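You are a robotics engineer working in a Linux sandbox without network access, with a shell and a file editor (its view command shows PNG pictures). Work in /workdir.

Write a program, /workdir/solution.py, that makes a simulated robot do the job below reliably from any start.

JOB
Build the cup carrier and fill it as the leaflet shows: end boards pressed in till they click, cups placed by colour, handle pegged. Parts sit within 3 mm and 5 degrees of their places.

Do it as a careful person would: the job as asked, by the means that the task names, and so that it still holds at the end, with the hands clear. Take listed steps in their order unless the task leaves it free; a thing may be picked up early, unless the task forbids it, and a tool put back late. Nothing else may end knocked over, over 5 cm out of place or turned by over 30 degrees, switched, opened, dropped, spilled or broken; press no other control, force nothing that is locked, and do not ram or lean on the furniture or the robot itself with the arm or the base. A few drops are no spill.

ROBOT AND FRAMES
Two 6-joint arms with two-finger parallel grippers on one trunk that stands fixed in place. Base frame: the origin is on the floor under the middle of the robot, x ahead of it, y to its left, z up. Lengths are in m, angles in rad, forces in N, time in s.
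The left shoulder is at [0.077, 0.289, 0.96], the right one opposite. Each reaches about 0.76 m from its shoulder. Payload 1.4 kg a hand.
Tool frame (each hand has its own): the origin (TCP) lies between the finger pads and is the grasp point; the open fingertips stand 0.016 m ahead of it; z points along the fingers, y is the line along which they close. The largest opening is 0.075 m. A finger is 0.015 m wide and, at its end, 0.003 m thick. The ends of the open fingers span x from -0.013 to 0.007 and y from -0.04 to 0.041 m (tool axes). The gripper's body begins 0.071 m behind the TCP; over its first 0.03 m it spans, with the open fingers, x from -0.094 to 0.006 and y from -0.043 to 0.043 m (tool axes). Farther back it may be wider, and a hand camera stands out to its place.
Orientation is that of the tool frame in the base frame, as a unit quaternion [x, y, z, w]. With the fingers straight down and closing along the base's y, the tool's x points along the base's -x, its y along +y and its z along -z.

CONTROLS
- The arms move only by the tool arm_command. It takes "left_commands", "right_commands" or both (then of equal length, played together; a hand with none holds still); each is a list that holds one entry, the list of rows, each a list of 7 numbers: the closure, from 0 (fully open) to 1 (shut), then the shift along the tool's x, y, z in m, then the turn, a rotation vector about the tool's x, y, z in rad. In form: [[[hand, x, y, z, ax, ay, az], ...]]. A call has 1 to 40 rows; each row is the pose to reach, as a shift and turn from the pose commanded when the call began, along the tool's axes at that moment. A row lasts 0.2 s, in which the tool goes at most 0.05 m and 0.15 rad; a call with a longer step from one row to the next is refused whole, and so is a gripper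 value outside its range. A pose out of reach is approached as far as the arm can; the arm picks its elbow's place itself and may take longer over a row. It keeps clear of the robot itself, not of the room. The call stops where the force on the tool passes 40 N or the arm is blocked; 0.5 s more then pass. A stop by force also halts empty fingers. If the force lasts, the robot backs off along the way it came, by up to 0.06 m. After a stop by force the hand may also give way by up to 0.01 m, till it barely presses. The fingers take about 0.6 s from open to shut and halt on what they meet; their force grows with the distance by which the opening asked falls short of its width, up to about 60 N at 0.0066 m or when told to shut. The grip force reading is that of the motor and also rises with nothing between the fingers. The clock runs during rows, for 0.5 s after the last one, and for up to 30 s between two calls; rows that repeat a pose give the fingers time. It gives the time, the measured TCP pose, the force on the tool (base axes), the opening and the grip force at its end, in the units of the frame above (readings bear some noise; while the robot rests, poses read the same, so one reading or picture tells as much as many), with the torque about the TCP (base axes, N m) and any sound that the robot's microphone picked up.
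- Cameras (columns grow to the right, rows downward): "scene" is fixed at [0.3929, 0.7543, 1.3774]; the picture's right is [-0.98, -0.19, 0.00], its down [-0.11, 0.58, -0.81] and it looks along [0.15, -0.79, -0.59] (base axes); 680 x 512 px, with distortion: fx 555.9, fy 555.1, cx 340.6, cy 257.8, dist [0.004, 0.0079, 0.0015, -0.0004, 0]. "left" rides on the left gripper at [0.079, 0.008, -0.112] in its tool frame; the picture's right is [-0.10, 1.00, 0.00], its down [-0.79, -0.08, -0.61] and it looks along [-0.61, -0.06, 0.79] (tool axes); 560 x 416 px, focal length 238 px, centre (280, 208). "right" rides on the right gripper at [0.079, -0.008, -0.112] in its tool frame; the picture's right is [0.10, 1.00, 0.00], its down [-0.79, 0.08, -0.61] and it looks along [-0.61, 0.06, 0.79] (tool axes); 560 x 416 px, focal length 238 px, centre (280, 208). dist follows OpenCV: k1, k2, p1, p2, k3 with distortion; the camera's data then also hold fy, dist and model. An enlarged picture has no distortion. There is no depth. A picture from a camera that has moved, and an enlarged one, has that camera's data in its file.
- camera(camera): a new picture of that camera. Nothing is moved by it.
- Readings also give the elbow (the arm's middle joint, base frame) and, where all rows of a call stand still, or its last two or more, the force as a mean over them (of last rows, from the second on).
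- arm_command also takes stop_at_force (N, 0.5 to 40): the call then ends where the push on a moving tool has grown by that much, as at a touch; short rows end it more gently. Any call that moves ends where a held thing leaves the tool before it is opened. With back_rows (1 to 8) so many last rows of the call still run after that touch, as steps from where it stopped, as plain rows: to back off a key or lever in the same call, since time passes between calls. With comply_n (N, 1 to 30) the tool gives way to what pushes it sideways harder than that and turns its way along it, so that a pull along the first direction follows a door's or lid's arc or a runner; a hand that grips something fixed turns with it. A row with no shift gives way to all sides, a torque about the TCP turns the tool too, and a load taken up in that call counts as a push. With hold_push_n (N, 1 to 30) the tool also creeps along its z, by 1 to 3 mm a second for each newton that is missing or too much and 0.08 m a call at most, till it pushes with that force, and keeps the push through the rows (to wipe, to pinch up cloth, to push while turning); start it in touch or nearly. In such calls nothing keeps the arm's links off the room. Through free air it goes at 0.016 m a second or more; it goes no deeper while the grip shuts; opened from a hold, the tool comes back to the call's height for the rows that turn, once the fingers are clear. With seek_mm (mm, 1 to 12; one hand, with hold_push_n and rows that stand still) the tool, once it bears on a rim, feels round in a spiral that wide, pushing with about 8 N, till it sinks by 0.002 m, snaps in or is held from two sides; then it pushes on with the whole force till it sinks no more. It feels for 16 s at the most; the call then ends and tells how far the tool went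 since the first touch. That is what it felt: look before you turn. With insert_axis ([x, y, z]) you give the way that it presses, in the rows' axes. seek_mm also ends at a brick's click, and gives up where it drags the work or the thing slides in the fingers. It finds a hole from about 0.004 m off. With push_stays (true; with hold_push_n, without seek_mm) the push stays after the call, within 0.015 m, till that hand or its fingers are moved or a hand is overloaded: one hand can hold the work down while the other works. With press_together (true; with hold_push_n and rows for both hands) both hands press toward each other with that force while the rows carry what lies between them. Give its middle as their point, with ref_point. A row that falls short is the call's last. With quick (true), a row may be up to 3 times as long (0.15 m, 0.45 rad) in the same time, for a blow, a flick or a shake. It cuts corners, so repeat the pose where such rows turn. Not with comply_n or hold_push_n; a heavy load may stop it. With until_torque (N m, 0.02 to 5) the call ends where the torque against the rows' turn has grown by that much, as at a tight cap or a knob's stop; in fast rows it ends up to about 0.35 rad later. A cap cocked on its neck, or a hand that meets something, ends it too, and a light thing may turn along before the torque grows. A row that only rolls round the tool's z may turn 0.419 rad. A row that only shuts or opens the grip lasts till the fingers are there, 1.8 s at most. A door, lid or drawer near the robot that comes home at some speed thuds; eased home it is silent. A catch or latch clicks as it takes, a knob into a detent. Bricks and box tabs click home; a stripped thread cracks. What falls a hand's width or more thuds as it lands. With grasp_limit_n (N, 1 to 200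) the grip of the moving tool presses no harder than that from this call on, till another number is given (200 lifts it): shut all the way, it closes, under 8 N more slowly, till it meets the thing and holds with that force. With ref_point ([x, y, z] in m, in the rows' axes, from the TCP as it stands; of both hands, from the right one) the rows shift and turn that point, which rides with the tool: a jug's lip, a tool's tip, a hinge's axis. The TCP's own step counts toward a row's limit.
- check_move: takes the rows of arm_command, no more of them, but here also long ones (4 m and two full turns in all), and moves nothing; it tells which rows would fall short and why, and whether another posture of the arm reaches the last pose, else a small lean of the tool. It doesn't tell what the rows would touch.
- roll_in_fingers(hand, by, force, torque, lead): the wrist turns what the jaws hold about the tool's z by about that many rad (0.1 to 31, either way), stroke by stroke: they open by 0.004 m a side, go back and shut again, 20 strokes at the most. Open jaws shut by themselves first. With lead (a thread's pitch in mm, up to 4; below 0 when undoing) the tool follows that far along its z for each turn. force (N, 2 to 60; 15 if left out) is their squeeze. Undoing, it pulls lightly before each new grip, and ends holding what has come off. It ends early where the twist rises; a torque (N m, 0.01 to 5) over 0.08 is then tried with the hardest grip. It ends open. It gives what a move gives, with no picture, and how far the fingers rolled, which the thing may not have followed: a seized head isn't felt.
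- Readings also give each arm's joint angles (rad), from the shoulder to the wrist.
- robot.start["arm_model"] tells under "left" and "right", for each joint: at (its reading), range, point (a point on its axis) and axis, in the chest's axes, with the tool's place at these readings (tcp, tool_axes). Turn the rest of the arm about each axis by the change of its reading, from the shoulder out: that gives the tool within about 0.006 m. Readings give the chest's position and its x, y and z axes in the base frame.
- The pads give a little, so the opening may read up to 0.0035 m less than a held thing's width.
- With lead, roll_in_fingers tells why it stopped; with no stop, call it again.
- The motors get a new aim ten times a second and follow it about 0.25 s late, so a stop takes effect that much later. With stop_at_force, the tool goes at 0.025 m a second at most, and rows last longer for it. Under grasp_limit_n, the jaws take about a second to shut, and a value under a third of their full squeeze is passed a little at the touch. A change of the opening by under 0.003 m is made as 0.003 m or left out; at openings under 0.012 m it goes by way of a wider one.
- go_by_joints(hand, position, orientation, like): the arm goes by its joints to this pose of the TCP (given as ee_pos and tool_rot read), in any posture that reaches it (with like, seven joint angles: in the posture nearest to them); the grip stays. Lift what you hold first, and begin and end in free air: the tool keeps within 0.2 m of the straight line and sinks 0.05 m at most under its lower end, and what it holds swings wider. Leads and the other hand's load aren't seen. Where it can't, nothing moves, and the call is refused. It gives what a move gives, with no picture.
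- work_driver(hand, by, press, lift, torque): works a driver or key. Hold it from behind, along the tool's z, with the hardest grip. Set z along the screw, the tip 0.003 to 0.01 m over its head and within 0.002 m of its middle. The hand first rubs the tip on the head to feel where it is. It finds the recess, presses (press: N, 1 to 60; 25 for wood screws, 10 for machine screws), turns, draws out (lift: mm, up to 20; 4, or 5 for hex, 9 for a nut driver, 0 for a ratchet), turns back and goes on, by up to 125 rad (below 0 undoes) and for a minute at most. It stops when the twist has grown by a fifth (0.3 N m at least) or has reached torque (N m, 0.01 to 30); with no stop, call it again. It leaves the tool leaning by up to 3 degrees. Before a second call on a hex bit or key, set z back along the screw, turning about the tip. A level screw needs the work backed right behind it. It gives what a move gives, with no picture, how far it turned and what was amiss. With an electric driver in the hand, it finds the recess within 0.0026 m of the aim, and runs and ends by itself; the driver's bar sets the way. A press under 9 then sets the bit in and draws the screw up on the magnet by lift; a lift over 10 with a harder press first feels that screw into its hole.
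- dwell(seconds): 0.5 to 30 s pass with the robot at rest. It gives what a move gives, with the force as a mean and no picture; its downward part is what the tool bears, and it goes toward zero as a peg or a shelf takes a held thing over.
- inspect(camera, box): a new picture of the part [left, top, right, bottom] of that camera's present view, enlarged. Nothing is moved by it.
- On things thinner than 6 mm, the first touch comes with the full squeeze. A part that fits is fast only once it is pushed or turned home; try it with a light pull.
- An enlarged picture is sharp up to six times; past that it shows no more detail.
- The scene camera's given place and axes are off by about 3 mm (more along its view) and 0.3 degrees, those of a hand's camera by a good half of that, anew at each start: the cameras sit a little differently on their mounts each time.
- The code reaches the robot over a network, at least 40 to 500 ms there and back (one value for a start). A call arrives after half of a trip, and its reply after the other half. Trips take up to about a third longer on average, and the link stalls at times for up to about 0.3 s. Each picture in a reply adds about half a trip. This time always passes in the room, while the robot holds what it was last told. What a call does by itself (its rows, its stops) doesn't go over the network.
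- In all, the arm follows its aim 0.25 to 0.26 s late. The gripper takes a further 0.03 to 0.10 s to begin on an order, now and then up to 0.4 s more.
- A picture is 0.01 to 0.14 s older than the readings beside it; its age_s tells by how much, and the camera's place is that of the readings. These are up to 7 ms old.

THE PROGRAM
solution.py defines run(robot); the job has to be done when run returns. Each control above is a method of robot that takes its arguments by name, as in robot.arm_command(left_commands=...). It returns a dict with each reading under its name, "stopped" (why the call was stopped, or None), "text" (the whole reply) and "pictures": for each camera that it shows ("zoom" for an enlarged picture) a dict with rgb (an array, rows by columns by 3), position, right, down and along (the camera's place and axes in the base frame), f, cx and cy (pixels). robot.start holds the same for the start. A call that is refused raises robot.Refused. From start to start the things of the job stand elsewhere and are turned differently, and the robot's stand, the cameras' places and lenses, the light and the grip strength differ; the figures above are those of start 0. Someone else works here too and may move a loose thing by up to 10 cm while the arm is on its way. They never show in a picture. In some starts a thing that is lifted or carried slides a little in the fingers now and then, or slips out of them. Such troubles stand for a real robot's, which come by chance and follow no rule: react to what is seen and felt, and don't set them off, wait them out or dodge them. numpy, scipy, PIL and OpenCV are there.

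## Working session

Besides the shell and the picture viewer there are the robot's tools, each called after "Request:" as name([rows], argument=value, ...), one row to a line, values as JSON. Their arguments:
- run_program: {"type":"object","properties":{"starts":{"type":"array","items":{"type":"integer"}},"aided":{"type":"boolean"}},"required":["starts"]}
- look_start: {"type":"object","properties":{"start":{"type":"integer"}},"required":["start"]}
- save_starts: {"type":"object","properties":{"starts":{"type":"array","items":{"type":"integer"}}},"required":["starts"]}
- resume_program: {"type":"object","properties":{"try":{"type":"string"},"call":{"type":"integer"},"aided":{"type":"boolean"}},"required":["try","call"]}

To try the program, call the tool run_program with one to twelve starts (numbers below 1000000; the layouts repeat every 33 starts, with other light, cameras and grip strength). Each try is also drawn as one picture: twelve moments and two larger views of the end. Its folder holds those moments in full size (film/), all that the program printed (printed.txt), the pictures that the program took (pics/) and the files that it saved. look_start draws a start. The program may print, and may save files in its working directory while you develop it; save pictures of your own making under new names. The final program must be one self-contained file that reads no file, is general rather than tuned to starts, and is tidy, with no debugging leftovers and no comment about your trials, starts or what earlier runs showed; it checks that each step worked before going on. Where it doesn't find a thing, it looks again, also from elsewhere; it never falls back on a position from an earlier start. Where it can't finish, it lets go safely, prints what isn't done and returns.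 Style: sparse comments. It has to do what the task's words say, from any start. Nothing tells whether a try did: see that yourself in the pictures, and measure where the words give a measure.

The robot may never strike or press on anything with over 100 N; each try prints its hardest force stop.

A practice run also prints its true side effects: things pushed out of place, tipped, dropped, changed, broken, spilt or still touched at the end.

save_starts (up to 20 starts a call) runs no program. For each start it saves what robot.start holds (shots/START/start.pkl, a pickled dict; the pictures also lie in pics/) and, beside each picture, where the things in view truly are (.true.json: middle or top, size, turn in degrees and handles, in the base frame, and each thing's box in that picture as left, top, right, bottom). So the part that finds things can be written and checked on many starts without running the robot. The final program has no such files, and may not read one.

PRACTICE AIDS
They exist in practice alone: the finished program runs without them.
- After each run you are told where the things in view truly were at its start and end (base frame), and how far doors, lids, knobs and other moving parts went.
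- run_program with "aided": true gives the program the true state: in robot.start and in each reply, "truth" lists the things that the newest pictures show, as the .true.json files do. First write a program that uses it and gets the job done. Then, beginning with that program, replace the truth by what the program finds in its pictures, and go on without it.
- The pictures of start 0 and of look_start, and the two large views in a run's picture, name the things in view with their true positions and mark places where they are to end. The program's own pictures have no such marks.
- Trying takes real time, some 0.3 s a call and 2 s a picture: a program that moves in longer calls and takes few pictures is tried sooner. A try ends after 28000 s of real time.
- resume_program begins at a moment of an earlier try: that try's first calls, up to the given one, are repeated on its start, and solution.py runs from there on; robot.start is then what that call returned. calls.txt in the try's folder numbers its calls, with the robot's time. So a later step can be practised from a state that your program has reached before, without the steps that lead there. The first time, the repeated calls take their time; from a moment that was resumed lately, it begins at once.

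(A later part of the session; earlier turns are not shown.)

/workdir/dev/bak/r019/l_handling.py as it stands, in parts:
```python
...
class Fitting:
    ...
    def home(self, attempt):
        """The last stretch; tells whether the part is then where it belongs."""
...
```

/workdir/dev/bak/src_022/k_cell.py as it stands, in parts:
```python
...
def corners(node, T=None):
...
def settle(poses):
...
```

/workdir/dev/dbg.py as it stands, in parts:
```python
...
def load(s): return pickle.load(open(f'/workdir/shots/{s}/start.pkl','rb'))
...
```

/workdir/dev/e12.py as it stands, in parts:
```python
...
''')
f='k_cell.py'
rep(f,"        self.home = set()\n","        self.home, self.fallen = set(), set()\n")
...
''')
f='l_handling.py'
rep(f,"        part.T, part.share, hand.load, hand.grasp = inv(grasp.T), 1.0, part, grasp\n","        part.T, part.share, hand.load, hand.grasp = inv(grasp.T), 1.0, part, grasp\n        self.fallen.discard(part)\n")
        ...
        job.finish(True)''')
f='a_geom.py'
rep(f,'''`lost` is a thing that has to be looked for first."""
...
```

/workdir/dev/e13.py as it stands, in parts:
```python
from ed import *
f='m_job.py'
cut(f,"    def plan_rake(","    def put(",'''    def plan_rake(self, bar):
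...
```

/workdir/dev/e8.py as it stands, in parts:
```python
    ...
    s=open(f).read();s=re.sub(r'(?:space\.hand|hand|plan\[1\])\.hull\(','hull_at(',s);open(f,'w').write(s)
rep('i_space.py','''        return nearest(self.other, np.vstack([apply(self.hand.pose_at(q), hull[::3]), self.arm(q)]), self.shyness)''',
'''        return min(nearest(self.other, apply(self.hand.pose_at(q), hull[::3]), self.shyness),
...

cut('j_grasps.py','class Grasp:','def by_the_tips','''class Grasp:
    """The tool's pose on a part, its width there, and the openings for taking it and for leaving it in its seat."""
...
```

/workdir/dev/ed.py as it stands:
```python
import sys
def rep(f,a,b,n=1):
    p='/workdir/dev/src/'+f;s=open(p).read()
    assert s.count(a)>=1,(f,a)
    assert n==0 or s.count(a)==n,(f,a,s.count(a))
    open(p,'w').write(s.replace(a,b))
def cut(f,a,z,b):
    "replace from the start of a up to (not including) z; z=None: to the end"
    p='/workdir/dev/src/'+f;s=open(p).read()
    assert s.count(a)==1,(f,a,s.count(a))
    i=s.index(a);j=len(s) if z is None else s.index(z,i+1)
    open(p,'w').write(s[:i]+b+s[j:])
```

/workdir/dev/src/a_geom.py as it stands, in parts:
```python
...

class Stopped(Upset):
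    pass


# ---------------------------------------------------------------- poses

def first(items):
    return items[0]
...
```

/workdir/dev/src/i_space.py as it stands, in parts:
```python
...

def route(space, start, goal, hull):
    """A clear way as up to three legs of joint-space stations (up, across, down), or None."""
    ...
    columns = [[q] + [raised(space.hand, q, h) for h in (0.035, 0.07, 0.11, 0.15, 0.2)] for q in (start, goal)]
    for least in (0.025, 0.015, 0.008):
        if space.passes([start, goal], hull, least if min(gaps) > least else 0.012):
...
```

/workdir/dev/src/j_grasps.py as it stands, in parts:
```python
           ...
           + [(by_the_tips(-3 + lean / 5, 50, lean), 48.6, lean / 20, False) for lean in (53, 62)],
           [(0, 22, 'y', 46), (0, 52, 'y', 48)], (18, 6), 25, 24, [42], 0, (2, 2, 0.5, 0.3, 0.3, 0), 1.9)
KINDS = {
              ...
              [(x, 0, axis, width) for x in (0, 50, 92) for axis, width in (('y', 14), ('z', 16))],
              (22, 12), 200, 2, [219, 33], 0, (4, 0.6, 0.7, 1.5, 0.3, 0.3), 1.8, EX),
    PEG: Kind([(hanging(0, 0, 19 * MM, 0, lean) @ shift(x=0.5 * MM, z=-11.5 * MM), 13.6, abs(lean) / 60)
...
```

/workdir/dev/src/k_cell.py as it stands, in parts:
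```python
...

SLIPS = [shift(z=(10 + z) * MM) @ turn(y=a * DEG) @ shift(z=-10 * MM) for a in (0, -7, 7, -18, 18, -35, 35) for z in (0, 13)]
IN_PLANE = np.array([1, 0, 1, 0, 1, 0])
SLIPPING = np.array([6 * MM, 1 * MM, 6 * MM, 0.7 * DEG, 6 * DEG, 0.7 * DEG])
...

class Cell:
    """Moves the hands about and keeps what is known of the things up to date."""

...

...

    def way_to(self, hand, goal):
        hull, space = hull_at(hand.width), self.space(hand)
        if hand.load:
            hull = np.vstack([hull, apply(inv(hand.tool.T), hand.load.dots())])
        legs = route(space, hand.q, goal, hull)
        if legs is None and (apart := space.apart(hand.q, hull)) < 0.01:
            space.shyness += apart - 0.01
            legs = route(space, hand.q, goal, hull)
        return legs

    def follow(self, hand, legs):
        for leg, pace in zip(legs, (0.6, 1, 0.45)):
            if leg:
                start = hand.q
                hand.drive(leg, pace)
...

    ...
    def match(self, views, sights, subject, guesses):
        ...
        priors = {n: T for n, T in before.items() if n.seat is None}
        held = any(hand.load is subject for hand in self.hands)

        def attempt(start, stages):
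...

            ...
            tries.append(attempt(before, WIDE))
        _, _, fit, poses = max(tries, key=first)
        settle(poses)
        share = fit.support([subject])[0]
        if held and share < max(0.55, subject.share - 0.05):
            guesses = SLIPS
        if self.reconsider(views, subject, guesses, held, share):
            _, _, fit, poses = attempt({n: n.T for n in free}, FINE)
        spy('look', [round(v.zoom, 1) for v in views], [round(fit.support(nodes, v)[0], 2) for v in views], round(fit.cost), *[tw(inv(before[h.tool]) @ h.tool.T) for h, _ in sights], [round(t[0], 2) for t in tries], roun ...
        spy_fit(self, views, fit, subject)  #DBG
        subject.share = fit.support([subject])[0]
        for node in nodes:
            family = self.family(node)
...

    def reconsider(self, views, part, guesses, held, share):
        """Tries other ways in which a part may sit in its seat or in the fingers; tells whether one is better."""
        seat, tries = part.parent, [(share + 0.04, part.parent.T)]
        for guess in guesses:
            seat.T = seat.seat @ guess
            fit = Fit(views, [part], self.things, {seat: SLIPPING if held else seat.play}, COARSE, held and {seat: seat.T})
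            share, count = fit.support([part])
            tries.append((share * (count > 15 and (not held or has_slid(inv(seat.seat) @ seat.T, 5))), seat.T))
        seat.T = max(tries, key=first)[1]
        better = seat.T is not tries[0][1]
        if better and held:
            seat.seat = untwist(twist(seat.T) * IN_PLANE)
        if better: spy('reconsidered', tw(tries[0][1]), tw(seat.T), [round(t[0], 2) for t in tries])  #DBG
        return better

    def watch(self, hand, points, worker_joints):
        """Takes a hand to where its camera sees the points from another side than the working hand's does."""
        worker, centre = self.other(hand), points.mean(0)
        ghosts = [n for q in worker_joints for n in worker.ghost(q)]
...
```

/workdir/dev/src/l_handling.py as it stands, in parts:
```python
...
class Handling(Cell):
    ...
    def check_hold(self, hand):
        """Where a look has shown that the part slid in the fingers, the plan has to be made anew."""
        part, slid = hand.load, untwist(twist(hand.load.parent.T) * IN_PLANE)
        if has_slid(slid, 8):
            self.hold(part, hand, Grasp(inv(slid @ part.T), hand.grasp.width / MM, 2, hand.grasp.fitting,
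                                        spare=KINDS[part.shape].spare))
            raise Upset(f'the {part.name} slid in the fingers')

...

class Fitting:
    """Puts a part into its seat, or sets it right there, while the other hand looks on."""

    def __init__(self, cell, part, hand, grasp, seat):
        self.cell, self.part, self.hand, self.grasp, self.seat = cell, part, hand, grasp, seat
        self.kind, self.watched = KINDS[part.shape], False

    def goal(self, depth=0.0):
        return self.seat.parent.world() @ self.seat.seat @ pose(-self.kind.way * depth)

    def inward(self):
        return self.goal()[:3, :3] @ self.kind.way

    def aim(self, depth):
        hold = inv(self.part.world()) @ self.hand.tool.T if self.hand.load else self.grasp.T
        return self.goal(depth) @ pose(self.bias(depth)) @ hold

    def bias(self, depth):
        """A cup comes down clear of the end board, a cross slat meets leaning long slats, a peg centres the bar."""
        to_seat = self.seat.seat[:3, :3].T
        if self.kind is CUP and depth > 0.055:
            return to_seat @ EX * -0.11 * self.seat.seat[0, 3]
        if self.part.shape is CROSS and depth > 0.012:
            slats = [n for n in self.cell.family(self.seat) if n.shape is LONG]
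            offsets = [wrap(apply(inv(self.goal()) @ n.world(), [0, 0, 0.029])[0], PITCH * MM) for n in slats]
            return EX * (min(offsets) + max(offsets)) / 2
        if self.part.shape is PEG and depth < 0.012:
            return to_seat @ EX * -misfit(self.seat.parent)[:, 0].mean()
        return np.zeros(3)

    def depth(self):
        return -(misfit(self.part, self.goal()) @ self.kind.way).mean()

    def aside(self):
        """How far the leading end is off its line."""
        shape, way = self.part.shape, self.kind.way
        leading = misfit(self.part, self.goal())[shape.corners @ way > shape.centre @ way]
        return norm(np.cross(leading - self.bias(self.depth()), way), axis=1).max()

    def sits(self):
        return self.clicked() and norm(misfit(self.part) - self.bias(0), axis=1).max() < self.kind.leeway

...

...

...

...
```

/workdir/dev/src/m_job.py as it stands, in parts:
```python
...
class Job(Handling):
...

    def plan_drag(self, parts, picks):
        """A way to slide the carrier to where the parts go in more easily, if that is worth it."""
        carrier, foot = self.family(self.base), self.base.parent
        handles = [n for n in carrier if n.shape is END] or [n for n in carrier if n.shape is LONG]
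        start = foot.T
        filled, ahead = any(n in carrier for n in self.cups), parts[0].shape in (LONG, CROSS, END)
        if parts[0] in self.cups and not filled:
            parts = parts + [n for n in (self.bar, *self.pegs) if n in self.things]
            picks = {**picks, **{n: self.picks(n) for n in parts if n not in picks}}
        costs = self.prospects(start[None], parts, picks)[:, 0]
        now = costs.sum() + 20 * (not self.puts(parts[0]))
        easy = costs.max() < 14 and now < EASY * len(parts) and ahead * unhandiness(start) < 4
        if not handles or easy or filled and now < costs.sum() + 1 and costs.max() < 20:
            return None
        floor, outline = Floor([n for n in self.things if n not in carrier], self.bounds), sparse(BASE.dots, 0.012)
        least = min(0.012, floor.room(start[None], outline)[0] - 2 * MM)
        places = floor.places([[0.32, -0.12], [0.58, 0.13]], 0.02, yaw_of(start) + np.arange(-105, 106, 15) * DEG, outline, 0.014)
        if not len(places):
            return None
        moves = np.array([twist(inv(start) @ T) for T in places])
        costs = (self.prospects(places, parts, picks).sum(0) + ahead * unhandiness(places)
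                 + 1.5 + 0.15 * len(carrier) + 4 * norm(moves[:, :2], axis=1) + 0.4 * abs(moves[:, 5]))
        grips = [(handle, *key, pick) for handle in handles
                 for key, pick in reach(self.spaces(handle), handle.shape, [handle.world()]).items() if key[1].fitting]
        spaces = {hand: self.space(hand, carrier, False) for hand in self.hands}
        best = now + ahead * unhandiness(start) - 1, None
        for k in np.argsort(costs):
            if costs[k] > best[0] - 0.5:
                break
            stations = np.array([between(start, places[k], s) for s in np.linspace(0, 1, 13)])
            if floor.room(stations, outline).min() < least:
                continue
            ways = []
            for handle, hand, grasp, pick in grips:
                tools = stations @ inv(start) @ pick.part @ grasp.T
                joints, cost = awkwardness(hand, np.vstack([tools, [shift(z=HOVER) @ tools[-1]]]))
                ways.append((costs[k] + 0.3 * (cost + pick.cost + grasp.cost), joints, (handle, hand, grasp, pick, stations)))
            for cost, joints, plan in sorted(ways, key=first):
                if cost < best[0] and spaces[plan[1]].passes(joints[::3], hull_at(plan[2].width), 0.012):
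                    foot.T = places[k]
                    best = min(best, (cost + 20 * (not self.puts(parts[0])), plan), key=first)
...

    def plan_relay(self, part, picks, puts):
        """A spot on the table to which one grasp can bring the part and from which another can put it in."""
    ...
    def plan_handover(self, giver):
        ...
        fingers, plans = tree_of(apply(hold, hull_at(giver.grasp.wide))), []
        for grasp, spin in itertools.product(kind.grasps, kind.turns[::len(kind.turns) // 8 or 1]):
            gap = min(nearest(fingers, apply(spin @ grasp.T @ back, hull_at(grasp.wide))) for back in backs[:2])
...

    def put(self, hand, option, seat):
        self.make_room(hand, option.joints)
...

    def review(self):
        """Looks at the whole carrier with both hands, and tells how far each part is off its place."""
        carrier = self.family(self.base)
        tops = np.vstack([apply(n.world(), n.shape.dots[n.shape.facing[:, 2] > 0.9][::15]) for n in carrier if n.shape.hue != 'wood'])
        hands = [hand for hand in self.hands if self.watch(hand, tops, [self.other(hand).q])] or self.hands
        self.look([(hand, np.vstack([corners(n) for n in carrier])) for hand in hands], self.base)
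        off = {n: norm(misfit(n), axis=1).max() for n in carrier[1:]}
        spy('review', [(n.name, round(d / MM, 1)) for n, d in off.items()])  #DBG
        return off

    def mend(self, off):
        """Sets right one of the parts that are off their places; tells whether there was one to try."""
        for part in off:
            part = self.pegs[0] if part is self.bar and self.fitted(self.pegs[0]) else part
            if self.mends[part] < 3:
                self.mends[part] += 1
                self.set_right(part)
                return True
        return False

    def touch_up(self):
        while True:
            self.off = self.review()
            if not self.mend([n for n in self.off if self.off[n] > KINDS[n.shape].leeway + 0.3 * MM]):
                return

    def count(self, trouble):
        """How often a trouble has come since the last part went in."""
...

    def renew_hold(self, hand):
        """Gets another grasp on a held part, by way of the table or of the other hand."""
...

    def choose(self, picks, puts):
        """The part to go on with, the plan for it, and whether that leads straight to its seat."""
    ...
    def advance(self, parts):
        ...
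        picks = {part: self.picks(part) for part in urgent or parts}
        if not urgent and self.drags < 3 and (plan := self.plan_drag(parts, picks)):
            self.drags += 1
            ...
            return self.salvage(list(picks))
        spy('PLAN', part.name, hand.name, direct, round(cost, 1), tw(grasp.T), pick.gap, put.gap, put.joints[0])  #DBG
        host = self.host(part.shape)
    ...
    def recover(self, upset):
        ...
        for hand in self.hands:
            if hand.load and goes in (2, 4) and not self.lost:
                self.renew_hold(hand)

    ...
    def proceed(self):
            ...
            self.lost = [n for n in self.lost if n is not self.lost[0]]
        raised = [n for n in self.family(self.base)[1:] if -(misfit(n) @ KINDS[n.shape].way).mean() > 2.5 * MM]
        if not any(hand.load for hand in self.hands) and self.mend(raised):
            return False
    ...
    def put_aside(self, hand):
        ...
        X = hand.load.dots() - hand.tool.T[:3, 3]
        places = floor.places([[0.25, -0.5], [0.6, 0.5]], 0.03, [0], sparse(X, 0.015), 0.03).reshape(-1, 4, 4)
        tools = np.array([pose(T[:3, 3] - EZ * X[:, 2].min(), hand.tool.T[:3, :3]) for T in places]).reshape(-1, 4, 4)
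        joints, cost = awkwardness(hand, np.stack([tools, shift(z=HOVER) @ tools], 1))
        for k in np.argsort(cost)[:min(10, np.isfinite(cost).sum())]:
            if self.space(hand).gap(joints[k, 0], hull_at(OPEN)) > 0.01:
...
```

```bash
cd /workdir/dev; pkill -f t82.py; cat > e14.py <<'E'
from ed import *
rep('a_geom.py','''class Stopped(Upset):
    pass
''','''class Stopped(Upset):
    pass


class Slid(Upset):
    pass
''')
# ---- slides
rep('k_cell.py','''SLIPS = [shift(z=(10 + z) * MM) @ turn(y=a * DEG) @ shift(z=-10 * MM) for a in (0, -7, 7, -18, 18, -35, 35) for z in (0, 13)]
''','''DROOP = 0.035
''')
rep('k_cell.py','''class Cell:
''','''def slips(hand):
    """Ways in which a part may have slid in the fingers: out of them, round, or downward."""
    down = -hand.tool.T[2, :3] * [1, 0, 1]
    return ([shift(z=(10 + z) * MM) @ turn(y=angle * DEG) @ shift(z=-10 * MM)
             for angle in (0, -7, 7, -18, 18, -35, 35) for z in (0, 13)]
            + [pose(down * far * MM) @ turn(y=angle * DEG) for far in (13, 24, 35, 46) for angle in (0, -8, 8)])


def pinched(part):
    """Whether some of a held part is between the finger pads."""
    x, _, z = apply(part.parent.T @ part.T, part.shape.dots).T
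    return ((z < 17 * MM) & (x > -0.025) & (x < 8 * MM)).any()


class Cell:
''')
cut('k_cell.py','    def way_to(','    def follow(','''    def way_to(self, hand, goal):
        """A way with room for the load to slide down in the fingers, or else with less."""
        hulls, space = [hull_at(hand.width)], self.space(hand)
        for droop in (0, DROOP) if hand.load else ():
            hulls.append(np.vstack([hulls[-1], apply(inv(hand.tool.T), hand.load.dots() - droop * EZ)]))
        hull = hulls[len(hulls) // 2]
        legs = route(space, hand.q, goal, hulls[2], [0.012]) if hand.load else None
        legs = legs or route(space, hand.q, goal, hull)
        if legs is None and (apart := space.apart(hand.q, hull)) < 0.01:
            space.shyness += apart - 0.01
            legs = route(space, hand.q, goal, hull)
        return legs

''')
rep('i_space.py','def route(space, start, goal, hull):','def route(space, start, goal, hull, margins=(0.025, 0.015, 0.008)):')
rep('i_space.py','for least in (0.025, 0.015, 0.008):','for least in margins:')
rep('k_cell.py','''        held = any(hand.load is subject for hand in self.hands)
''','''        held = next((hand for hand in self.hands if hand.load is subject), None)
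''')
cut('k_cell.py','        _, _, fit, poses = max(tries, key=first)',"        spy('look'",'''        _, _, fit, poses = max(tries, key=first)
        settle(poses)
        share = fit.support([subject])[0]
        if held and share < max(0.55, subject.share - 0.05):
            guesses = slips(held)
        for _ in range(2):
            if not self.reconsider(views, subject, guesses, bool(held), share):
                break
            _, _, fit, _ = attempt({n: n.T for n in free}, COARSE if held else FINE)
            share = fit.support([subject])[0]
''')
cut('k_cell.py','    def reconsider(','    def watch(','''    def reconsider(self, views, part, guesses, held, share):
        """Tries other ways in which a part may sit in its seat or in the fingers; tells whether one is better."""
        seat, tries = part.parent, [(share + 0.04 + 0.04 * (held and len(views) < 2), part.parent.T)]
        for guess in guesses:
            seat.T = seat.seat @ guess
            play, prior = (SLIPPING, {seat: seat.T}) if held else (seat.play, None)
            share, count = Fit(views, [part], self.things, {seat: play}, COARSE, prior).support([part])
            slid = inv(seat.seat) @ seat.T
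            if count > 15 and (not held or has_slid(slid, 5) and pinched(part)):
                tries.append((share - norm(slid[:3, 3]), seat.T))
        seat.T = max(tries, key=first)[1]
        better = seat.T is not tries[0][1]
        if better and held:
            seat.seat = untwist(twist(seat.T) * IN_PLANE)
        if better: spy('reconsidered', tw(tries[0][1]), tw(seat.T), round(tries[0][0], 2), round(max(tries, key=first)[0], 2))  #DBG
        return better

''')
rep('l_handling.py','''            raise Upset(f'the {part.name} slid in the fingers')''','''            raise Slid(f'the {part.name} slid in the fingers')''')
rep('l_handling.py','''        part, slid = hand.load, untwist(twist(hand.load.parent.T) * IN_PLANE)
''','''        part, slid = hand.load, untwist(twist(hand.load.parent.T) * IN_PLANE)
''')
# ---- fitting
cut('l_handling.py','class Fitting:',None,'''class Fitting:
    """Puts a part into its seat, or sets it right there, while the other hand looks on."""
    plunge = 5 * MM

    def __init__(self, cell, part, hand, grasp, seat):
        self.cell, self.part, self.hand, self.grasp, self.seat = cell, part, hand, grasp, seat
        self.kind, self.watched, self.lead = KINDS[part.shape], False, np.zeros(3)

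    def goal(self, depth=0.0):
        return self.seat.parent.world() @ self.seat.seat @ pose(-self.kind.way * depth)

    def inward(self):
        return self.goal()[:3, :3] @ self.kind.way

    def aim(self, depth, lead=0):
        hold = inv(self.part.world()) @ self.hand.tool.T if self.hand.load else self.grasp.T
        return self.goal(depth) @ pose(self.bias(depth) + lead) @ hold

    def bias(self, depth):
        """By how much the part is to be beside its line at this depth."""
        return np.zeros(3)

    def depth(self):
        return -(misfit(self.part, self.goal()) @ self.kind.way).mean()

    def stray(self, end=1):
        """By how much the corners of the leading end (1) or of the other one (-1) are off their lines."""
        shape, way = self.part.shape, self.kind.way
        off = misfit(self.part, self.goal())[end * (shape.corners - shape.centre) @ way > 0]
        return (off - self.bias(self.depth())) * (1 - abs(way))

    def aside(self):
        return norm(self.stray(), axis=1).max()

    def learn(self, miss):
        """A soft arm strays the same way each time, so the next move leads it the other way."""
        self.lead = np.clip(self.lead - miss, -5 * MM, 5 * MM)

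    def sits(self):
        return self.clicked() and norm(misfit(self.part), axis=1).max() < self.kind.leeway

    def clicked(self):
        if self.part.shape is not END or 'snap' in self.hand.heard:
            self.cell.home.add(self.part)
        return self.part in self.cell.home

    def watch(self, depth):
        dots, hand = self.part.shape.dots, self.hand
        leading = dots[np.argsort(-dots @ self.kind.way)[:len(dots) // 4:len(dots) // 200 + 1]]
        joints = hand.joints_for(np.array([self.aim(depth + 0.01), self.aim(depth / 2), self.aim(0)]))[0]
        self.watched = self.cell.watch(self.cell.other(hand), apply(self.goal(depth), leading), [*joints, hand.q])

    def look(self, guesses=()):
        focus = np.vstack([corners(self.part), corners(self.part, self.goal())])
        hands = [self.hand, self.cell.other(self.hand)][:1 + self.watched]
        self.cell.look([(hand, focus) for hand in hands], self.part, guesses)
        self.note('seen', tw(self.part.parent.T if self.hand.load else np.eye(4)))  #DBG

    def note(self, word, *more):  #DBG
        spy('    ', word, tw(inv(self.goal()) @ self.part.world()), self.hand.force, *more)  #DBG

    def close_in(self, depth, aside, along, goes):
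        """Small moves scatter, so they are repeated till the readings are near enough (mm)."""
        for _ in range(goes):
            if self.aside() < aside * MM and abs(self.depth() - depth) < along * MM:
                break
            self.hand.slide(self.aim(depth), 0.15)
            self.note('again')  #DBG

    def line_up(self, depth):
        if self.aside() > 0.035:
            raise Upset(f'the {self.part.name} has strayed from its seat')
        self.hand.slide(self.aim(depth), 0.2)
        self.look()
        self.close_in(depth, 1.4, 3, 2)

    def enter(self, mouth, goes):
        """One go at an opening: line up, move in softly, and jiggle where the part stands on the rim."""
        self.line_up(mouth + 5 * MM)
        self.hand.slide(self.aim(mouth - self.plunge, self.lead), 0.15, free=False)
        self.note('in')  #DBG
        if self.depth() > mouth - 4 * MM:
            self.hand.shake(2.5 * self.inward(), min(1 + 0.1 * goes, 1.4))
            self.note('shaken')  #DBG
        if self.depth() > mouth - 2.5 * MM:
            self.learn(0.6 * self.stray().mean(0))

    def next_mouth(self, inside=4 * MM):
        """The opening that the part has yet to enter, or 0."""
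        return max([0, *self.kind.mouths[self.kind.mouths < self.depth() + inside]])

    def bring_home(self, goes):
        hand, push = self.hand, self.kind.push
        hand.slide(self.aim(0), 0.15, free=False)
        self.note('down')  #DBG
        if self.depth() > 3 * MM:
            hand.shake(3 * self.inward())
        hand.press(min(push * (1 + 0.6 * goes), push + 3 * goes + 9 * (push < 30)) * self.inward())
        self.note('pressed')  #DBG
        hand.press(np.zeros(3))
        self.look()
        return abs(self.depth()) < 2 * MM and self.clicked()

    def insert(self):
        """Works the part through its openings; tells whether it is past the last of them."""
        goes, last = 0, None
        for _ in range(24):
            mouth = self.next_mouth()
            goes, last = goes + 1 if mouth == last else 0, mouth
            if goes > (7 if mouth else 3):
                break
            if not goes:
                self.lead = np.zeros(3)
            try:
                if mouth:
                    self.enter(mouth, goes)
                elif self.bring_home(goes):
                    break
            except Stopped:
                pass
        return not mouth

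    def release(self):
        off = twist(inv(self.goal()) @ self.part.world())
        play = 1.5 * self.kind.play + np.r_[abs(self.kind.way), 0, 0, 0]
        self.seat.T = self.seat.seat @ untwist(np.clip(off, -play, play))
        self.part.parent, self.part.T = self.seat, np.eye(4)
        self.cell.let_go(self.hand, self.grasp.narrow, -self.inward())
        self.look(LEANS[:2 * (self.part.shape is LONG)])
        spy('SITS', self.part.name, norm(misfit(self.part), axis=1).max())  #DBG

    def grip_again(self):
        T = self.part.world() @ upright(self.seat)
        self.cell.grip(self.part, self.hand, self.grasp, T, -self.inward())
        self.cell.hold(self.part, self.hand, self.grasp)
        self.look()

    def work(self):
        hand, sag = self.hand, self.hand.sag
        self.watch(self.kind.mouths[0] if hand.load else 0)
        self.look()
        if hand.load:
            self.cell.check_hold(hand)
        for goes in range(4):
            if not hand.load:
                if self.sits():
                    break
                self.grip_again()
            if not self.insert():
                raise Upset(f'the {self.part.name} does not go in')
            hand.sag = (sag + hand.sag) / 2
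            self.release()
        return goes > 0

    def run(self):
        """Tells whether the part was touched. After a trouble it stays if it is well in, and is else drawn out."""
        hand, hover = self.hand, self.kind.mouths[0] + 0.02
        joints = hand.joints_for(self.aim(hover))[0]
        self.cell.travel(hand, raised(hand, joints, 0.025) if hand.load and self.kind.way[2] else joints)
        hand.heard = ''
        try:
            return self.work()
        except Upset as upset:
            if hand.load and upset.lost is not hand.load:
                if self.depth() < self.kind.mouths[-1] - 6 * MM and self.aside() < 5 * MM:
                    self.release()
                elif self.depth() < hover - 8 * MM:
                    hand.slide(pose((self.depth() - hover) * self.inward()) @ hand.tool.T, 0.2, free=False)
            raise


class CrossFitting(Fitting):
    def slats(self):
        return [n for n in self.cell.family(self.seat) if n.shape is LONG]

    def bias(self, depth):
        """The long slats may lean, so their tops are met half way."""
        offsets = [wrap(apply(inv(self.goal()) @ n.world(), [0, 0, 0.029])[0], PITCH * MM) for n in self.slats()]
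        return EX * (min(offsets) + max(offsets)) / 2 * (depth > 0.012)

    def release(self):
        for slat in self.slats():
            slat.parent.play = np.minimum(slat.parent.play, self.kind.play)
        super().release()


class CupFitting(Fitting):
    plunge = 10 * MM

    def bias(self, depth):
        """It comes down clear of the end board."""
        return self.seat.seat[0, :3] * -0.11 * self.seat.seat[0, 3] * (depth > 0.055)

    def bring_home(self, goes):
        if self.depth() > 6 * MM:
            self.line_up(4 * MM)
        self.close_in(0.3 * MM, 0.8, 1.2, 8)
        self.look()
        return self.aside() < (1.1 + 0.2 * goes) * MM and self.depth() < 2 * MM


class BarFitting(Fitting):
    def enter(self, mouth, goes):
        if not goes:
            self.watch(mouth)
        super().enter(mouth, goes)
        self.look()

    def bring_home(self, goes):
        self.hand.slide(self.aim(0), 0.15)
        if self.depth() > 3 * MM:
            self.hand.shake(3 * self.inward())
        self.close_in(0, 3, 0.7, 6)
        self.look()
        return abs(self.depth()) < MM


def slanting(grasp):
    return grasp.T[2, 2] > -0.85


class PegFitting(Fitting):
    """A peg is a push fit and would turn in slanting fingers, so these only start it, if others can take over."""

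    def __init__(self, cell, part, hand, grasp, seat):
        super().__init__(cell, part, hand, grasp, seat)
        grasps = [g for _, g in reach(cell.spaces(part), PEG, [self.goal()], True)]
        self.enough = 0.0185 if slanting(grasp) and not all(map(slanting, grasps)) else 0.7 * MM

    def bias(self, depth):
        """On its way in it takes the bar to the middle."""
        return self.seat.seat[0, :3] * -misfit(self.seat.parent)[:, 0].mean() * (depth < 0.012)

    def sits(self):
        return self.depth() < self.enough + 0.8 * MM and norm(self.bias(self.enough)) < KINDS[BAR].leeway

    def enter(self, mouth, goes):
        super().enter(mouth, goes)
        self.look()

    def next_mouth(self):
        """It sticks as soon as its tip is in."""
        return super().next_mouth(0.5 * MM if self.aside() < 1.8 * MM else 4 * MM)

    def bring_home(self, goes):
        """It goes in bit by bit, under a push that grows only while it stands still."""
        hand, push = self.hand, 4
        hand.shut(200)
        for k in range(40):
            before = self.depth()
            if before < self.enough - goes * 0.3 * MM or push > (30 if before < 0.019 else 18):
                break
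            hand.slide(self.aim(max(before - 3 * MM, 0), self.lead), 0.15, push * self.inward(), free=False)
            self.note('step', push, self.lead * 1e3)  #DBG
            self.learn(0.4 * self.stray(-1).mean(0))
            push += 2 * (before - self.depth() < 1.2 * MM)
            if k % 4 == 3:
                self.look()
        if self.enough < MM:
            hand.press(min(push + 4 + 3 * goes, 33) * self.inward())
        hand.press(np.zeros(3))
        self.look()
        if self.depth() < 1.5 * MM:
            self.centre_bar()
        return self.depth() < self.enough + 0.6 * MM

    def centre_bar(self):
        hand, along = self.hand, self.seat.parent.world()[:3, 0]
        for goes in range(4):
            off = (self.part.world()[:3, 3] - self.goal()[:3, 3]) @ along + misfit(self.seat.parent)[:, 0].mean()
            if abs(off) < (0.9 if goes else 1.4) * MM:
                break
            hand.slide(pose(-off * along) @ hand.tool.T, 0.15)
            self.note('centred', off)  #DBG
        if goes:
            self.seat.parent.parent.T = self.seat.parent.parent.T @ shift(x=off - misfit(self.seat.parent)[:, 0].mean())


def fit_in(cell, part, hand, grasp, seat):
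    fittings = {CROSS: CrossFitting, BAR: BarFitting, PEG: PegFitting, **dict.fromkeys(CUPS.values(), CupFitting)}
    return fittings.get(part.shape, Fitting)(cell, part, hand, grasp, seat).run()
''')
rep('j_grasps.py','(2, 2, 0.5, 0.3, 0.3, 0), 1.9)','(2.5, 2.5, 0.5, 0.3, 0.3, 0), 1.7)')
rep('j_grasps.py','(4, 0.6, 0.7, 1.5, 0.3, 0.3), 1.8, EX)','(4, 0.6, 0.7, 1.5, 0.3, 0.3), 2, EX)')
# ---- job
cut('m_job.py','    def plan_drag(','    def plan_relay(','''    def plan_drag(self, parts, picks):
        """A way to slide the carrier to where the parts go in more easily, if that is worth it."""
        carrier, start, next_up = self.family(self.base), self.base.parent.T, parts
        filled, ahead = any(n in carrier for n in self.cups), parts[0].shape in (LONG, CROSS, END)
        if parts[0] in self.cups and not filled:
            parts = parts + [n for n in (self.bar, *self.pegs) if n in self.things]
            picks = {**picks, **{n: self.picks(n) for n in parts if n not in picks}}

        def hindrance():
            return 20 * (not self.puts(parts[0])) + 20 * (not any(map(self.picks, next_up)))

        def rate(places):
            return self.prospects(places, parts, picks).sum(0) + ahead * unhandiness(places)

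        costs = self.prospects(start[None], parts, picks)[:, 0]
        now = costs.sum() + hindrance()
        easy = costs.max() < 14 and now < EASY * len(parts) and ahead * unhandiness(start) < 4
        if easy or filled and now < costs.sum() + 1 and costs.max() < 20:
            return None
        return self.best_drag(rate, hindrance, now + ahead * unhandiness(start) - 2.5 - 0.15 * len(carrier))

    def plan_way(self, part):
        """A way to slide the carrier off from a part, where it is what keeps the hands from that."""
        def rate(places):
            return unhandiness(places) + 60 * np.maximum(0.35 - norm(places[..., :2, 3] - part.middle()[:2], axis=-1), 0)

        carrier = self.family(self.base)
        beside = norm(apply(inv(self.base.world()), part.dots())[:, :2] / BASE.hi[:2], np.inf, axis=1).min() > 1.02
        if beside and (part is self.bar or reach(self.spaces(part, *carrier), part.shape, [part.world()])):
            return self.best_drag(rate, int, rate(self.base.parent.T) + 1)
        return None

    def best_drag(self, rate, hindrance, limit):
        """The drag that costs least, if under the limit: by `rate` for a place, and `hindrance` once there."""
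        carrier, foot = self.family(self.base), self.base.parent
        handles = [n for n in carrier if n.shape is END] or [n for n in carrier if n.shape is LONG]
        start, outline = foot.T, sparse(BASE.dots, 0.012)
        floor = Floor([n for n in self.things if n not in carrier], self.bounds)
        least = min(0.012, floor.room(start[None], outline)[0] - 2 * MM)
        yaws = yaw_of(start) + np.arange(-105, 106, 15) * DEG
        places = floor.places([[0.32, -0.12], [0.58, 0.13]], 0.02, yaws, outline, 0.014)
        if not handles or not len(places):
            return None
        moves = np.array([twist(inv(start) @ T) for T in places])
        costs = rate(places) + 4 * norm(moves[:, :2], axis=1) + 0.4 * abs(moves[:, 5])
        grips = [(handle, *key, pick) for handle in handles
                 for key, pick in reach(self.spaces(handle), handle.shape, [handle.world()]).items() if key[1].fitting]
        spaces, best = {hand: self.space(hand, carrier, False) for hand in self.hands}, (limit, None)
        for k in np.argsort(costs):
            if costs[k] > best[0] - 0.5:
                break
            stations = np.array([between(start, places[k], s) for s in np.linspace(0, 1, 13)])
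            if floor.room(stations, outline).min() < least:
                continue
            ways = []
            for handle, hand, grasp, pick in grips:
                tools = stations @ inv(start) @ pick.part @ grasp.T
                joints, cost = awkwardness(hand, np.vstack([tools, [shift(z=HOVER) @ tools[-1]]]))
                ways.append((costs[k] + 0.3 * (cost + pick.cost + grasp.cost), joints,
                             (handle, hand, grasp, pick, stations)))
            for cost, joints, plan in sorted(ways, key=first):
                if cost < best[0] and spaces[plan[1]].passes(joints[::3], hull_at(plan[2].width), 0.012):
                    foot.T = places[k]
                    best = min(best, (cost + hindrance(), plan), key=first)
                    foot.T = start
                    break
        spy('drag', round(limit, 1), round(best[0], 1), best[1] and (tw(start), tw(best[1][-1][-1]), best[1][0].name, best[1][1].name))  #DBG
        return best[1]

''')
rep('m_job.py','for grasp, spin in itertools.product(kind.grasps, kind.turns[::len(kind.turns) // 8 or 1]):','''for grasp, spin in itertools.product(kind.grasps + kind.odd_grasps[2::16], kind.turns[::len(kind.turns) // 8 or 1]):''')
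cut('m_job.py','    def put(self','    def review(','''    def shift_carrier(self, plan):
        self.drags += 1
        self.drag(*plan)
        if any(map(self.fitted, self.cups)):
            self.touch_up()

    def put(self, hand, option, seat):
        self.make_room(hand, option.joints)
        fit_in(self, hand.load, hand, hand.grasp, seat)
        self.drags = 0

    def set_right(self, part):
        """Goes back to a part that seems not to be home in its seat; tells whether it had to be touched."""
        seat = part.parent
        goal = seat.parent.world() @ seat.seat
        options = reach(self.spaces(part), part.shape, [goal], True)
        if not options:
            return False
        hand, grasp = min(options, key=lambda k: k[1].cost + options[k].cost + 20 * (part.shape is PEG and slanting(k[1])))
        relabel(part, part.world() @ inv(goal) @ options[hand, grasp].part)
        self.make_room(hand, options[hand, grasp].joints)
        hand.open(grasp.narrow)
        return fit_in(self, part, hand, grasp, seat)

''')
cut('m_job.py','    def review(','    def count(','''    def review(self):
        """Looks at the whole carrier with both hands, and notes how far each part is off its place."""
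        carrier = self.family(self.base)
        tops = np.vstack([apply(n.world(), n.shape.dots[n.shape.facing[:, 2] > 0.9][::15])
                          for n in carrier if n.shape.hue != 'wood'])
        hands = [hand for hand in self.hands if self.watch(hand, tops, [self.other(hand).q])] or self.hands
        self.look([(hand, np.vstack([corners(n) for n in carrier])) for hand in hands], self.base)
        self.off = {n: norm(misfit(n), axis=1).max() for n in carrier[1:]}
        spy('review', [(n.name, round(d / MM, 1)) for n, d in self.off.items()])  #DBG

    def mend(self, parts):
        """Sets right the first of the parts that a closer look finds off its place; tells whether there was one."""
        for part in parts:
            part = self.pegs[0] if part is self.bar and self.fitted(self.pegs[0]) else part
            self.mends[part] += 1
            if self.mends[part] <= 4 and self.set_right(part):
                return True
        return False

    def touch_up(self):
        self.review()
        while self.mend([n for n in self.off if self.off[n] > KINDS[n.shape].leeway + 0.2 * MM]):
            self.review()

''')
cut('m_job.py','    def renew_hold(','    def choose(','''    def renew_hold(self, hand, anyhow=True):
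        """Gets another grasp on a held part, by way of the table or of the other hand."""
        part = hand.load
        goes = self.count(f'the {part.name} is held amiss')
        *_, option = self.plan_relay(part, self.picks(part), self.puts(part))
        if option:
            self.set_down(hand, option)
        elif goes != 4 and (plan := self.plan_handover(hand)):
            self.hand_over(hand, *plan)
        elif anyhow:
            self.put_aside(hand)
            raise Upset(f'the {part.name} had to be put aside', part)

    def salvage(self, parts):
        """Takes a part in any way at all, where no grasp leads on to its seat."""
        for which, part in itertools.product(range(3), parts):
            kind = KINDS[part.shape]
            grasps = (kind.grasps, kind.close_grasps, kind.odd_grasps)[which]
            if picks := reach(self.spaces(*[part][:which < 2]), part.shape, [part.world()], grasps=grasps):
                (hand, grasp), pick = min(picks.items(), key=lambda p: p[0][1].cost + p[1].cost)
                spy('SALVAGE', part.name, which, hand.name, tw(grasp.T), pick.gap, pick.cost)  #DBG
                return self.take(part, hand, grasp, pick)
        raise Failed(f'the {parts[0].name} is out of reach')

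    def fetch(self, picks):
        """Where the parts lie badly, the bar is raked nearer, the carrier makes way, or one is taken anyhow."""
        part = next(iter(picks))
        if part is self.bar and part not in self.fallen and (plan := self.plan_rake(part)):
            self.count('the bar lies too far off')
            self.rake(part, *plan)
        elif not picks[part] and self.drags < 3 and (plan := self.plan_way(part)):
            self.shift_carrier(plan)
        else:
            self.salvage(list(picks))

''')
cut('m_job.py',"        if not urgent and self.drags < 3","        spy('PLAN'",'''        if not any(picks.values()):
            return self.fetch(picks)
        if not urgent and self.drags < 4 and (plan := self.plan_drag(parts, picks)):
            return self.shift_carrier(plan)
        puts = {part: self.puts(part) for part in picks}
        part, (cost, hand, grasp, pick, put), direct = self.choose(picks, puts)
        if hand is None:
            if held:
                return self.renew_hold(next(iter(picks[part]))[0])
            if not puts[part] and not urgent:
                raise Failed(f'the place of the {part.name} is out of reach')
            return self.fetch(picks)
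''')
rep('m_job.py','''            if hand.load and goes in (2, 4) and not self.lost:
                self.renew_hold(hand)''','''            if hand.load and goes in (2, 4) and not self.lost and not isinstance(upset, Slid):
                self.renew_hold(hand, goes > 2)''')
rep('m_job.py','''        raised = [n for n in self.family(self.base)[1:] if -(misfit(n) @ KINDS[n.shape].way).mean() > 2.5 * MM]
        if not any(hand.load for hand in self.hands) and self.mend(raised):''','''        proud = [n for n in self.family(self.base)[1:] if -(misfit(n) @ KINDS[n.shape].way).mean() > 2.5 * MM]
        if not any(hand.load for hand in self.hands) and self.mend(proud):''')
cut('m_job.py','        places = floor.places([[0.25, -0.5]','        for k in np.argsort(cost)[:min(10','''        outline = sparse(X, 0.015)
        places = floor.places([[0.25, -0.5], [0.6, 0.5]], 0.03, [0], outline, 0.03).reshape(-1, 4, 4)
        tools = np.array([pose(T[:3, 3] - EZ * X[:, 2].min(), hand.tool.T[:3, :3]) for T in places]).reshape(-1, 4, 4)
        joints, cost = awkwardness(hand, np.stack([tools, shift(z=HOVER) @ tools], 1))
        cost -= 80 * np.minimum(floor.room(places, outline), 0.08)
''')
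E
python e14.py && cat off.py | head -40; cp -r src bak/src_028pre
```

```text
from dbg import *
class R0:
    def __init__(s,n): s.start=load(n)
def world(n):
    r=R0(n);H=[Hand(r,'left',1),Hand(r,'right',-1)]
    for h in H: h.q=h.goal=backward(h.side,stance(h,PARKED))[0];h.refresh()
    S=Stock.__new__(Stock);tr=truth(n);N=tnodes(tr)
    S.base=loose('base',BASE,N['base'].T);S.rack=loose('rack',RACK,N['rack'].T)
    S.plates=[Node(nm,s,parent=seated(shift(0,(k-3)*.036,.006),S.rack.parent,IN_RACK)) for k,(nm,s) in enumerate(zip('LLLXXEE',[LONG]*3+[CROSS]*2+[END]*2))]
    C=[N[k].T for k in N if k[0]=='c'];rng=np.random.default_rng(n);rng.shuffle(C)
    S.cups=[loose('c',CUPS[h],T) for T,h in zip(C,['blue','green','white']*2)]
    S.bar=loose('B',BAR,shift(z=-.008)@N['bar'].T);S.pegs=[]
    for t in tr:
        if t['name']=='handle peg':
            p=loose('p',PEG,flat(*t['centre'][:2],rng.uniform(0,7)));S.pegs.append(p)
            if not t['tilt']: p.T=shift(z=.03)
    S.things=[S.base,S.rack,*S.plates,*S.cups,S.bar,*S.pegs]
    return H,S
if __name__=='__main__':
  for n in range(int(sys.argv[1]),33,2):
    H,S=world(n);t=time.time();out=''
    if len(sys.argv)>2: S.base.parent.T=flat(*eval(sys.argv[2]))
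    free={k:list(v) for k,v in PLACES.items()}
    for p in [*S.plates,*sorted(S.cups,key=lambda c:c.shape.hue=='white'),S.bar,*S.pegs]:
        if not free[p.shape]: continue
        sp=[Space(h,[x for x in S.things if x is not p]) for h in H];B=S.base.world()
        picks=reach(sp,p.shape,[p.world()]);puts=reach(sp,p.shape,[B@T for T in free[p.shape]],True)
        b=pair(picks,puts);k=0
        if b[1]: k=int(np.argmin([norm((B@T)[:3,3]-b[4].part[:3,3]) for T in free[p.shape]]));out+=f' {p.name}{b[1].name[0]}{b[0]:<4.1f}'
        else: out+=f' {p.name}'+('-' if picks else 'P')+('-' if puts else 'Q')+'***'
        p.T=np.eye(4);p.parent=Node('s',T=free[p.shape].pop(k),parent=S.base.parent)
    print(f'{n:2d} {B[0,3]:.2f} {B[1,3]:5.2f} {wrap(yaw_of(B)/DEG-90,180)+90:4.0f}',out,round(time.time()-t),flush=True)
```

```bash
cd /workdir/dev; cat > e15.py <<'E'
from ed import *
cut('l_handling.py','    def centre_bar(','def fit_in(','''    def centre_bar(self):
        bar, hand = self.seat.parent, self.hand
        along = bar.world()[:3, 0]
        for least in (1.4 * MM, 0.9 * MM, 0.9 * MM):
            off = (self.part.world() - self.goal())[:3, 3] @ along + misfit(bar)[:, 0].mean()
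            if abs(off) < least:
                break
            hand.slide(pose(-off * along) @ hand.tool.T, 0.15)
            self.note('centred', off)  #DBG


''')
rep('m_job.py','self.best_drag(rate, int, ','self.best_drag(rate, lambda: 0, ')
E
python e15.py; cat > t83.py <<'E'
from off2 import *
import dbg
J,_=undump(sys.argv[1]);J.__class__=Dry;J.out='';t=time.time()
for h in J.hands: h.robot=None
try: J.work()
except Failed as e: J.out+=' FAILED '+str(e)
print(J.out,f'({time.time()-t:.0f}s)')
E
(OMP_NUM_THREADS=1 timeout 560 python t83.py ../runs/027_start21/ck0644.pkl v v > o1.txt 2>&1;  OMP_NUM_THREADS=1 timeout 300 python t83.py ../runs/027_start21/ck0668.pkl v v >> o1.txt 2>&1 ) & OMP_NUM_THREADS=1 timeout 560 python off2.py "[5,21]"; wait; cut -c1-220 o1.txt | sed 's/  */ /g'
```

```text
 5 [0.54,0.09,87] Ll3 [0.40,0.06,87] Ll3 Ll3 Xl5 ~Xl5 Xl3 El3 El1 cr3 cr4 cr5 cr2 cr8 cr3 Br6 pr4 ~pr7 pr6 (94s)
21 [0.55,0.01,165] Ll4 [0.52,0.00,135] Ll4 Ll4 [0.54,0.04,105] [0.44,0.02,90] Xl5 ~Xl5 Xl4 El3 El2 cr3 cr4 cr2 cr3 cr8 ~cr3 cr5 RAKEr Br8 ~pr6 pr6 FAILED the p is out of reach (99s)
 . rake inf None
 . drag 15.9 8.7 (array([500.2, 21.2, 730. , 0. , -0. , 36. ]), array([460., 0., 730., 0., 0., 96.]), 'end board', 'right')
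 . rake 34.8 (array([739.8, -34.3, 738. , 0. , -0. , 101.6]), array([727.5, -38.6, 738. , 0. , 0. , -63.4]), 'left', array([ 0.3293, 1.4242, 0.7414, -0.0009, 1.2822, -1.4409]))
 . rake 20.5 (array([727.5, -38.6, 738. , 0. , 0. , -63.4]), array([716.7, -45.9, 738. , 0. , 0. , -48.4]), 'left', array([ 0.3175, 1.315 , 0.839 , 0.1699, 1.0986, -1.3299]))
 . PLAN handle bar left True 7.2 [-117.7 0. 10.7 0. 138. 0. ] 0.019418294290059094 0.006949310426572813 [ 0.287 0.4353 1.7934 0.5155 0.8679 -1.1063]
 . PLAN peg right False 12.5 [-10. 0. 0.3 0. 60. 0. ] 0.019652885419609523 0.019652885682970078 [-0.2675 0.5673 2.1381 0.3234 1.0432 -1.2202]
 . PLAN peg right True 5.8 [-10. 0. 24.7 0. 122. 0. ] 0.0205991468782466 0.009515903386879751 [ 0.1275 0.693 1.4192 1.008 0.5337 -1.4559]
 [0.46,0.00,96] RAKEl RAKEl handle barl7 ~pegr7 pegr6 FAILED the peg is out of reach (19s)
 . rake inf None
 . drag 21.7 8.8 (array([558.3, 54.7, 730. , -0. , -0. , 35.2]), array([460. , 0. , 730. , 0. , 0. , 80.2]), 'end board', 'left')
 . rake 36.1 (array([738.5, -34.2, 738. , 0. , -0. , 101.5]), array([726.2, -38.4, 738. , 0. , 0. , -63.5]), 'left', array([ 0.2812, 1.3817, 0.8528, -0.0653, 1.0559, -1.6019]))
 . rake 20.7 (array([726.2, -38.4, 738. , 0. , 0. , -63.5]), array([715.4, -45.8, 738. , 0. , 0. , -48.5]), 'left', array([ 0.3175, 1.3373, 0.7992, 0.1997, 1.1026, -1.3396]))
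 . PLAN handle bar left False 9.1 [-117.7 0. 10.7 0. 138. 0. ] 0.01644802415391307 0.017417760684231662 [1.0343 1.2092 0.9192 0.4912 2.1515 0.8432]
 . PLAN handle bar right True 6.2 [-116.4 0. 11.3 0. 145. 0. ] 0.017461057599817566 0.0048878501269134875 [ 0.2976 0.4642 1.7333 0.6646 1.0135 -0.9603]
 . PLAN peg right False 11.9 [-10. 0. 0.3 0. 60. 0. ] 0.019652885419609634 0.0196528856829703 [-0.2993 0.4858 2.3472 -0.1817 1.5925 0.0876]
 . PLAN peg right True 5.9 [-11.4 0. 20.9 0. 102. 0. ] 0.021462733188017946 0.007788209521135284 [ 0.0578 0.4456 2.2042 -0.3472 0.3005 -0.6309]
 [0.46,0.00,80] RAKEl RAKEl ~handle barl3 handle barr6 ~pegr6 pegr6 FAILED the peg is out of reach (19s)
```

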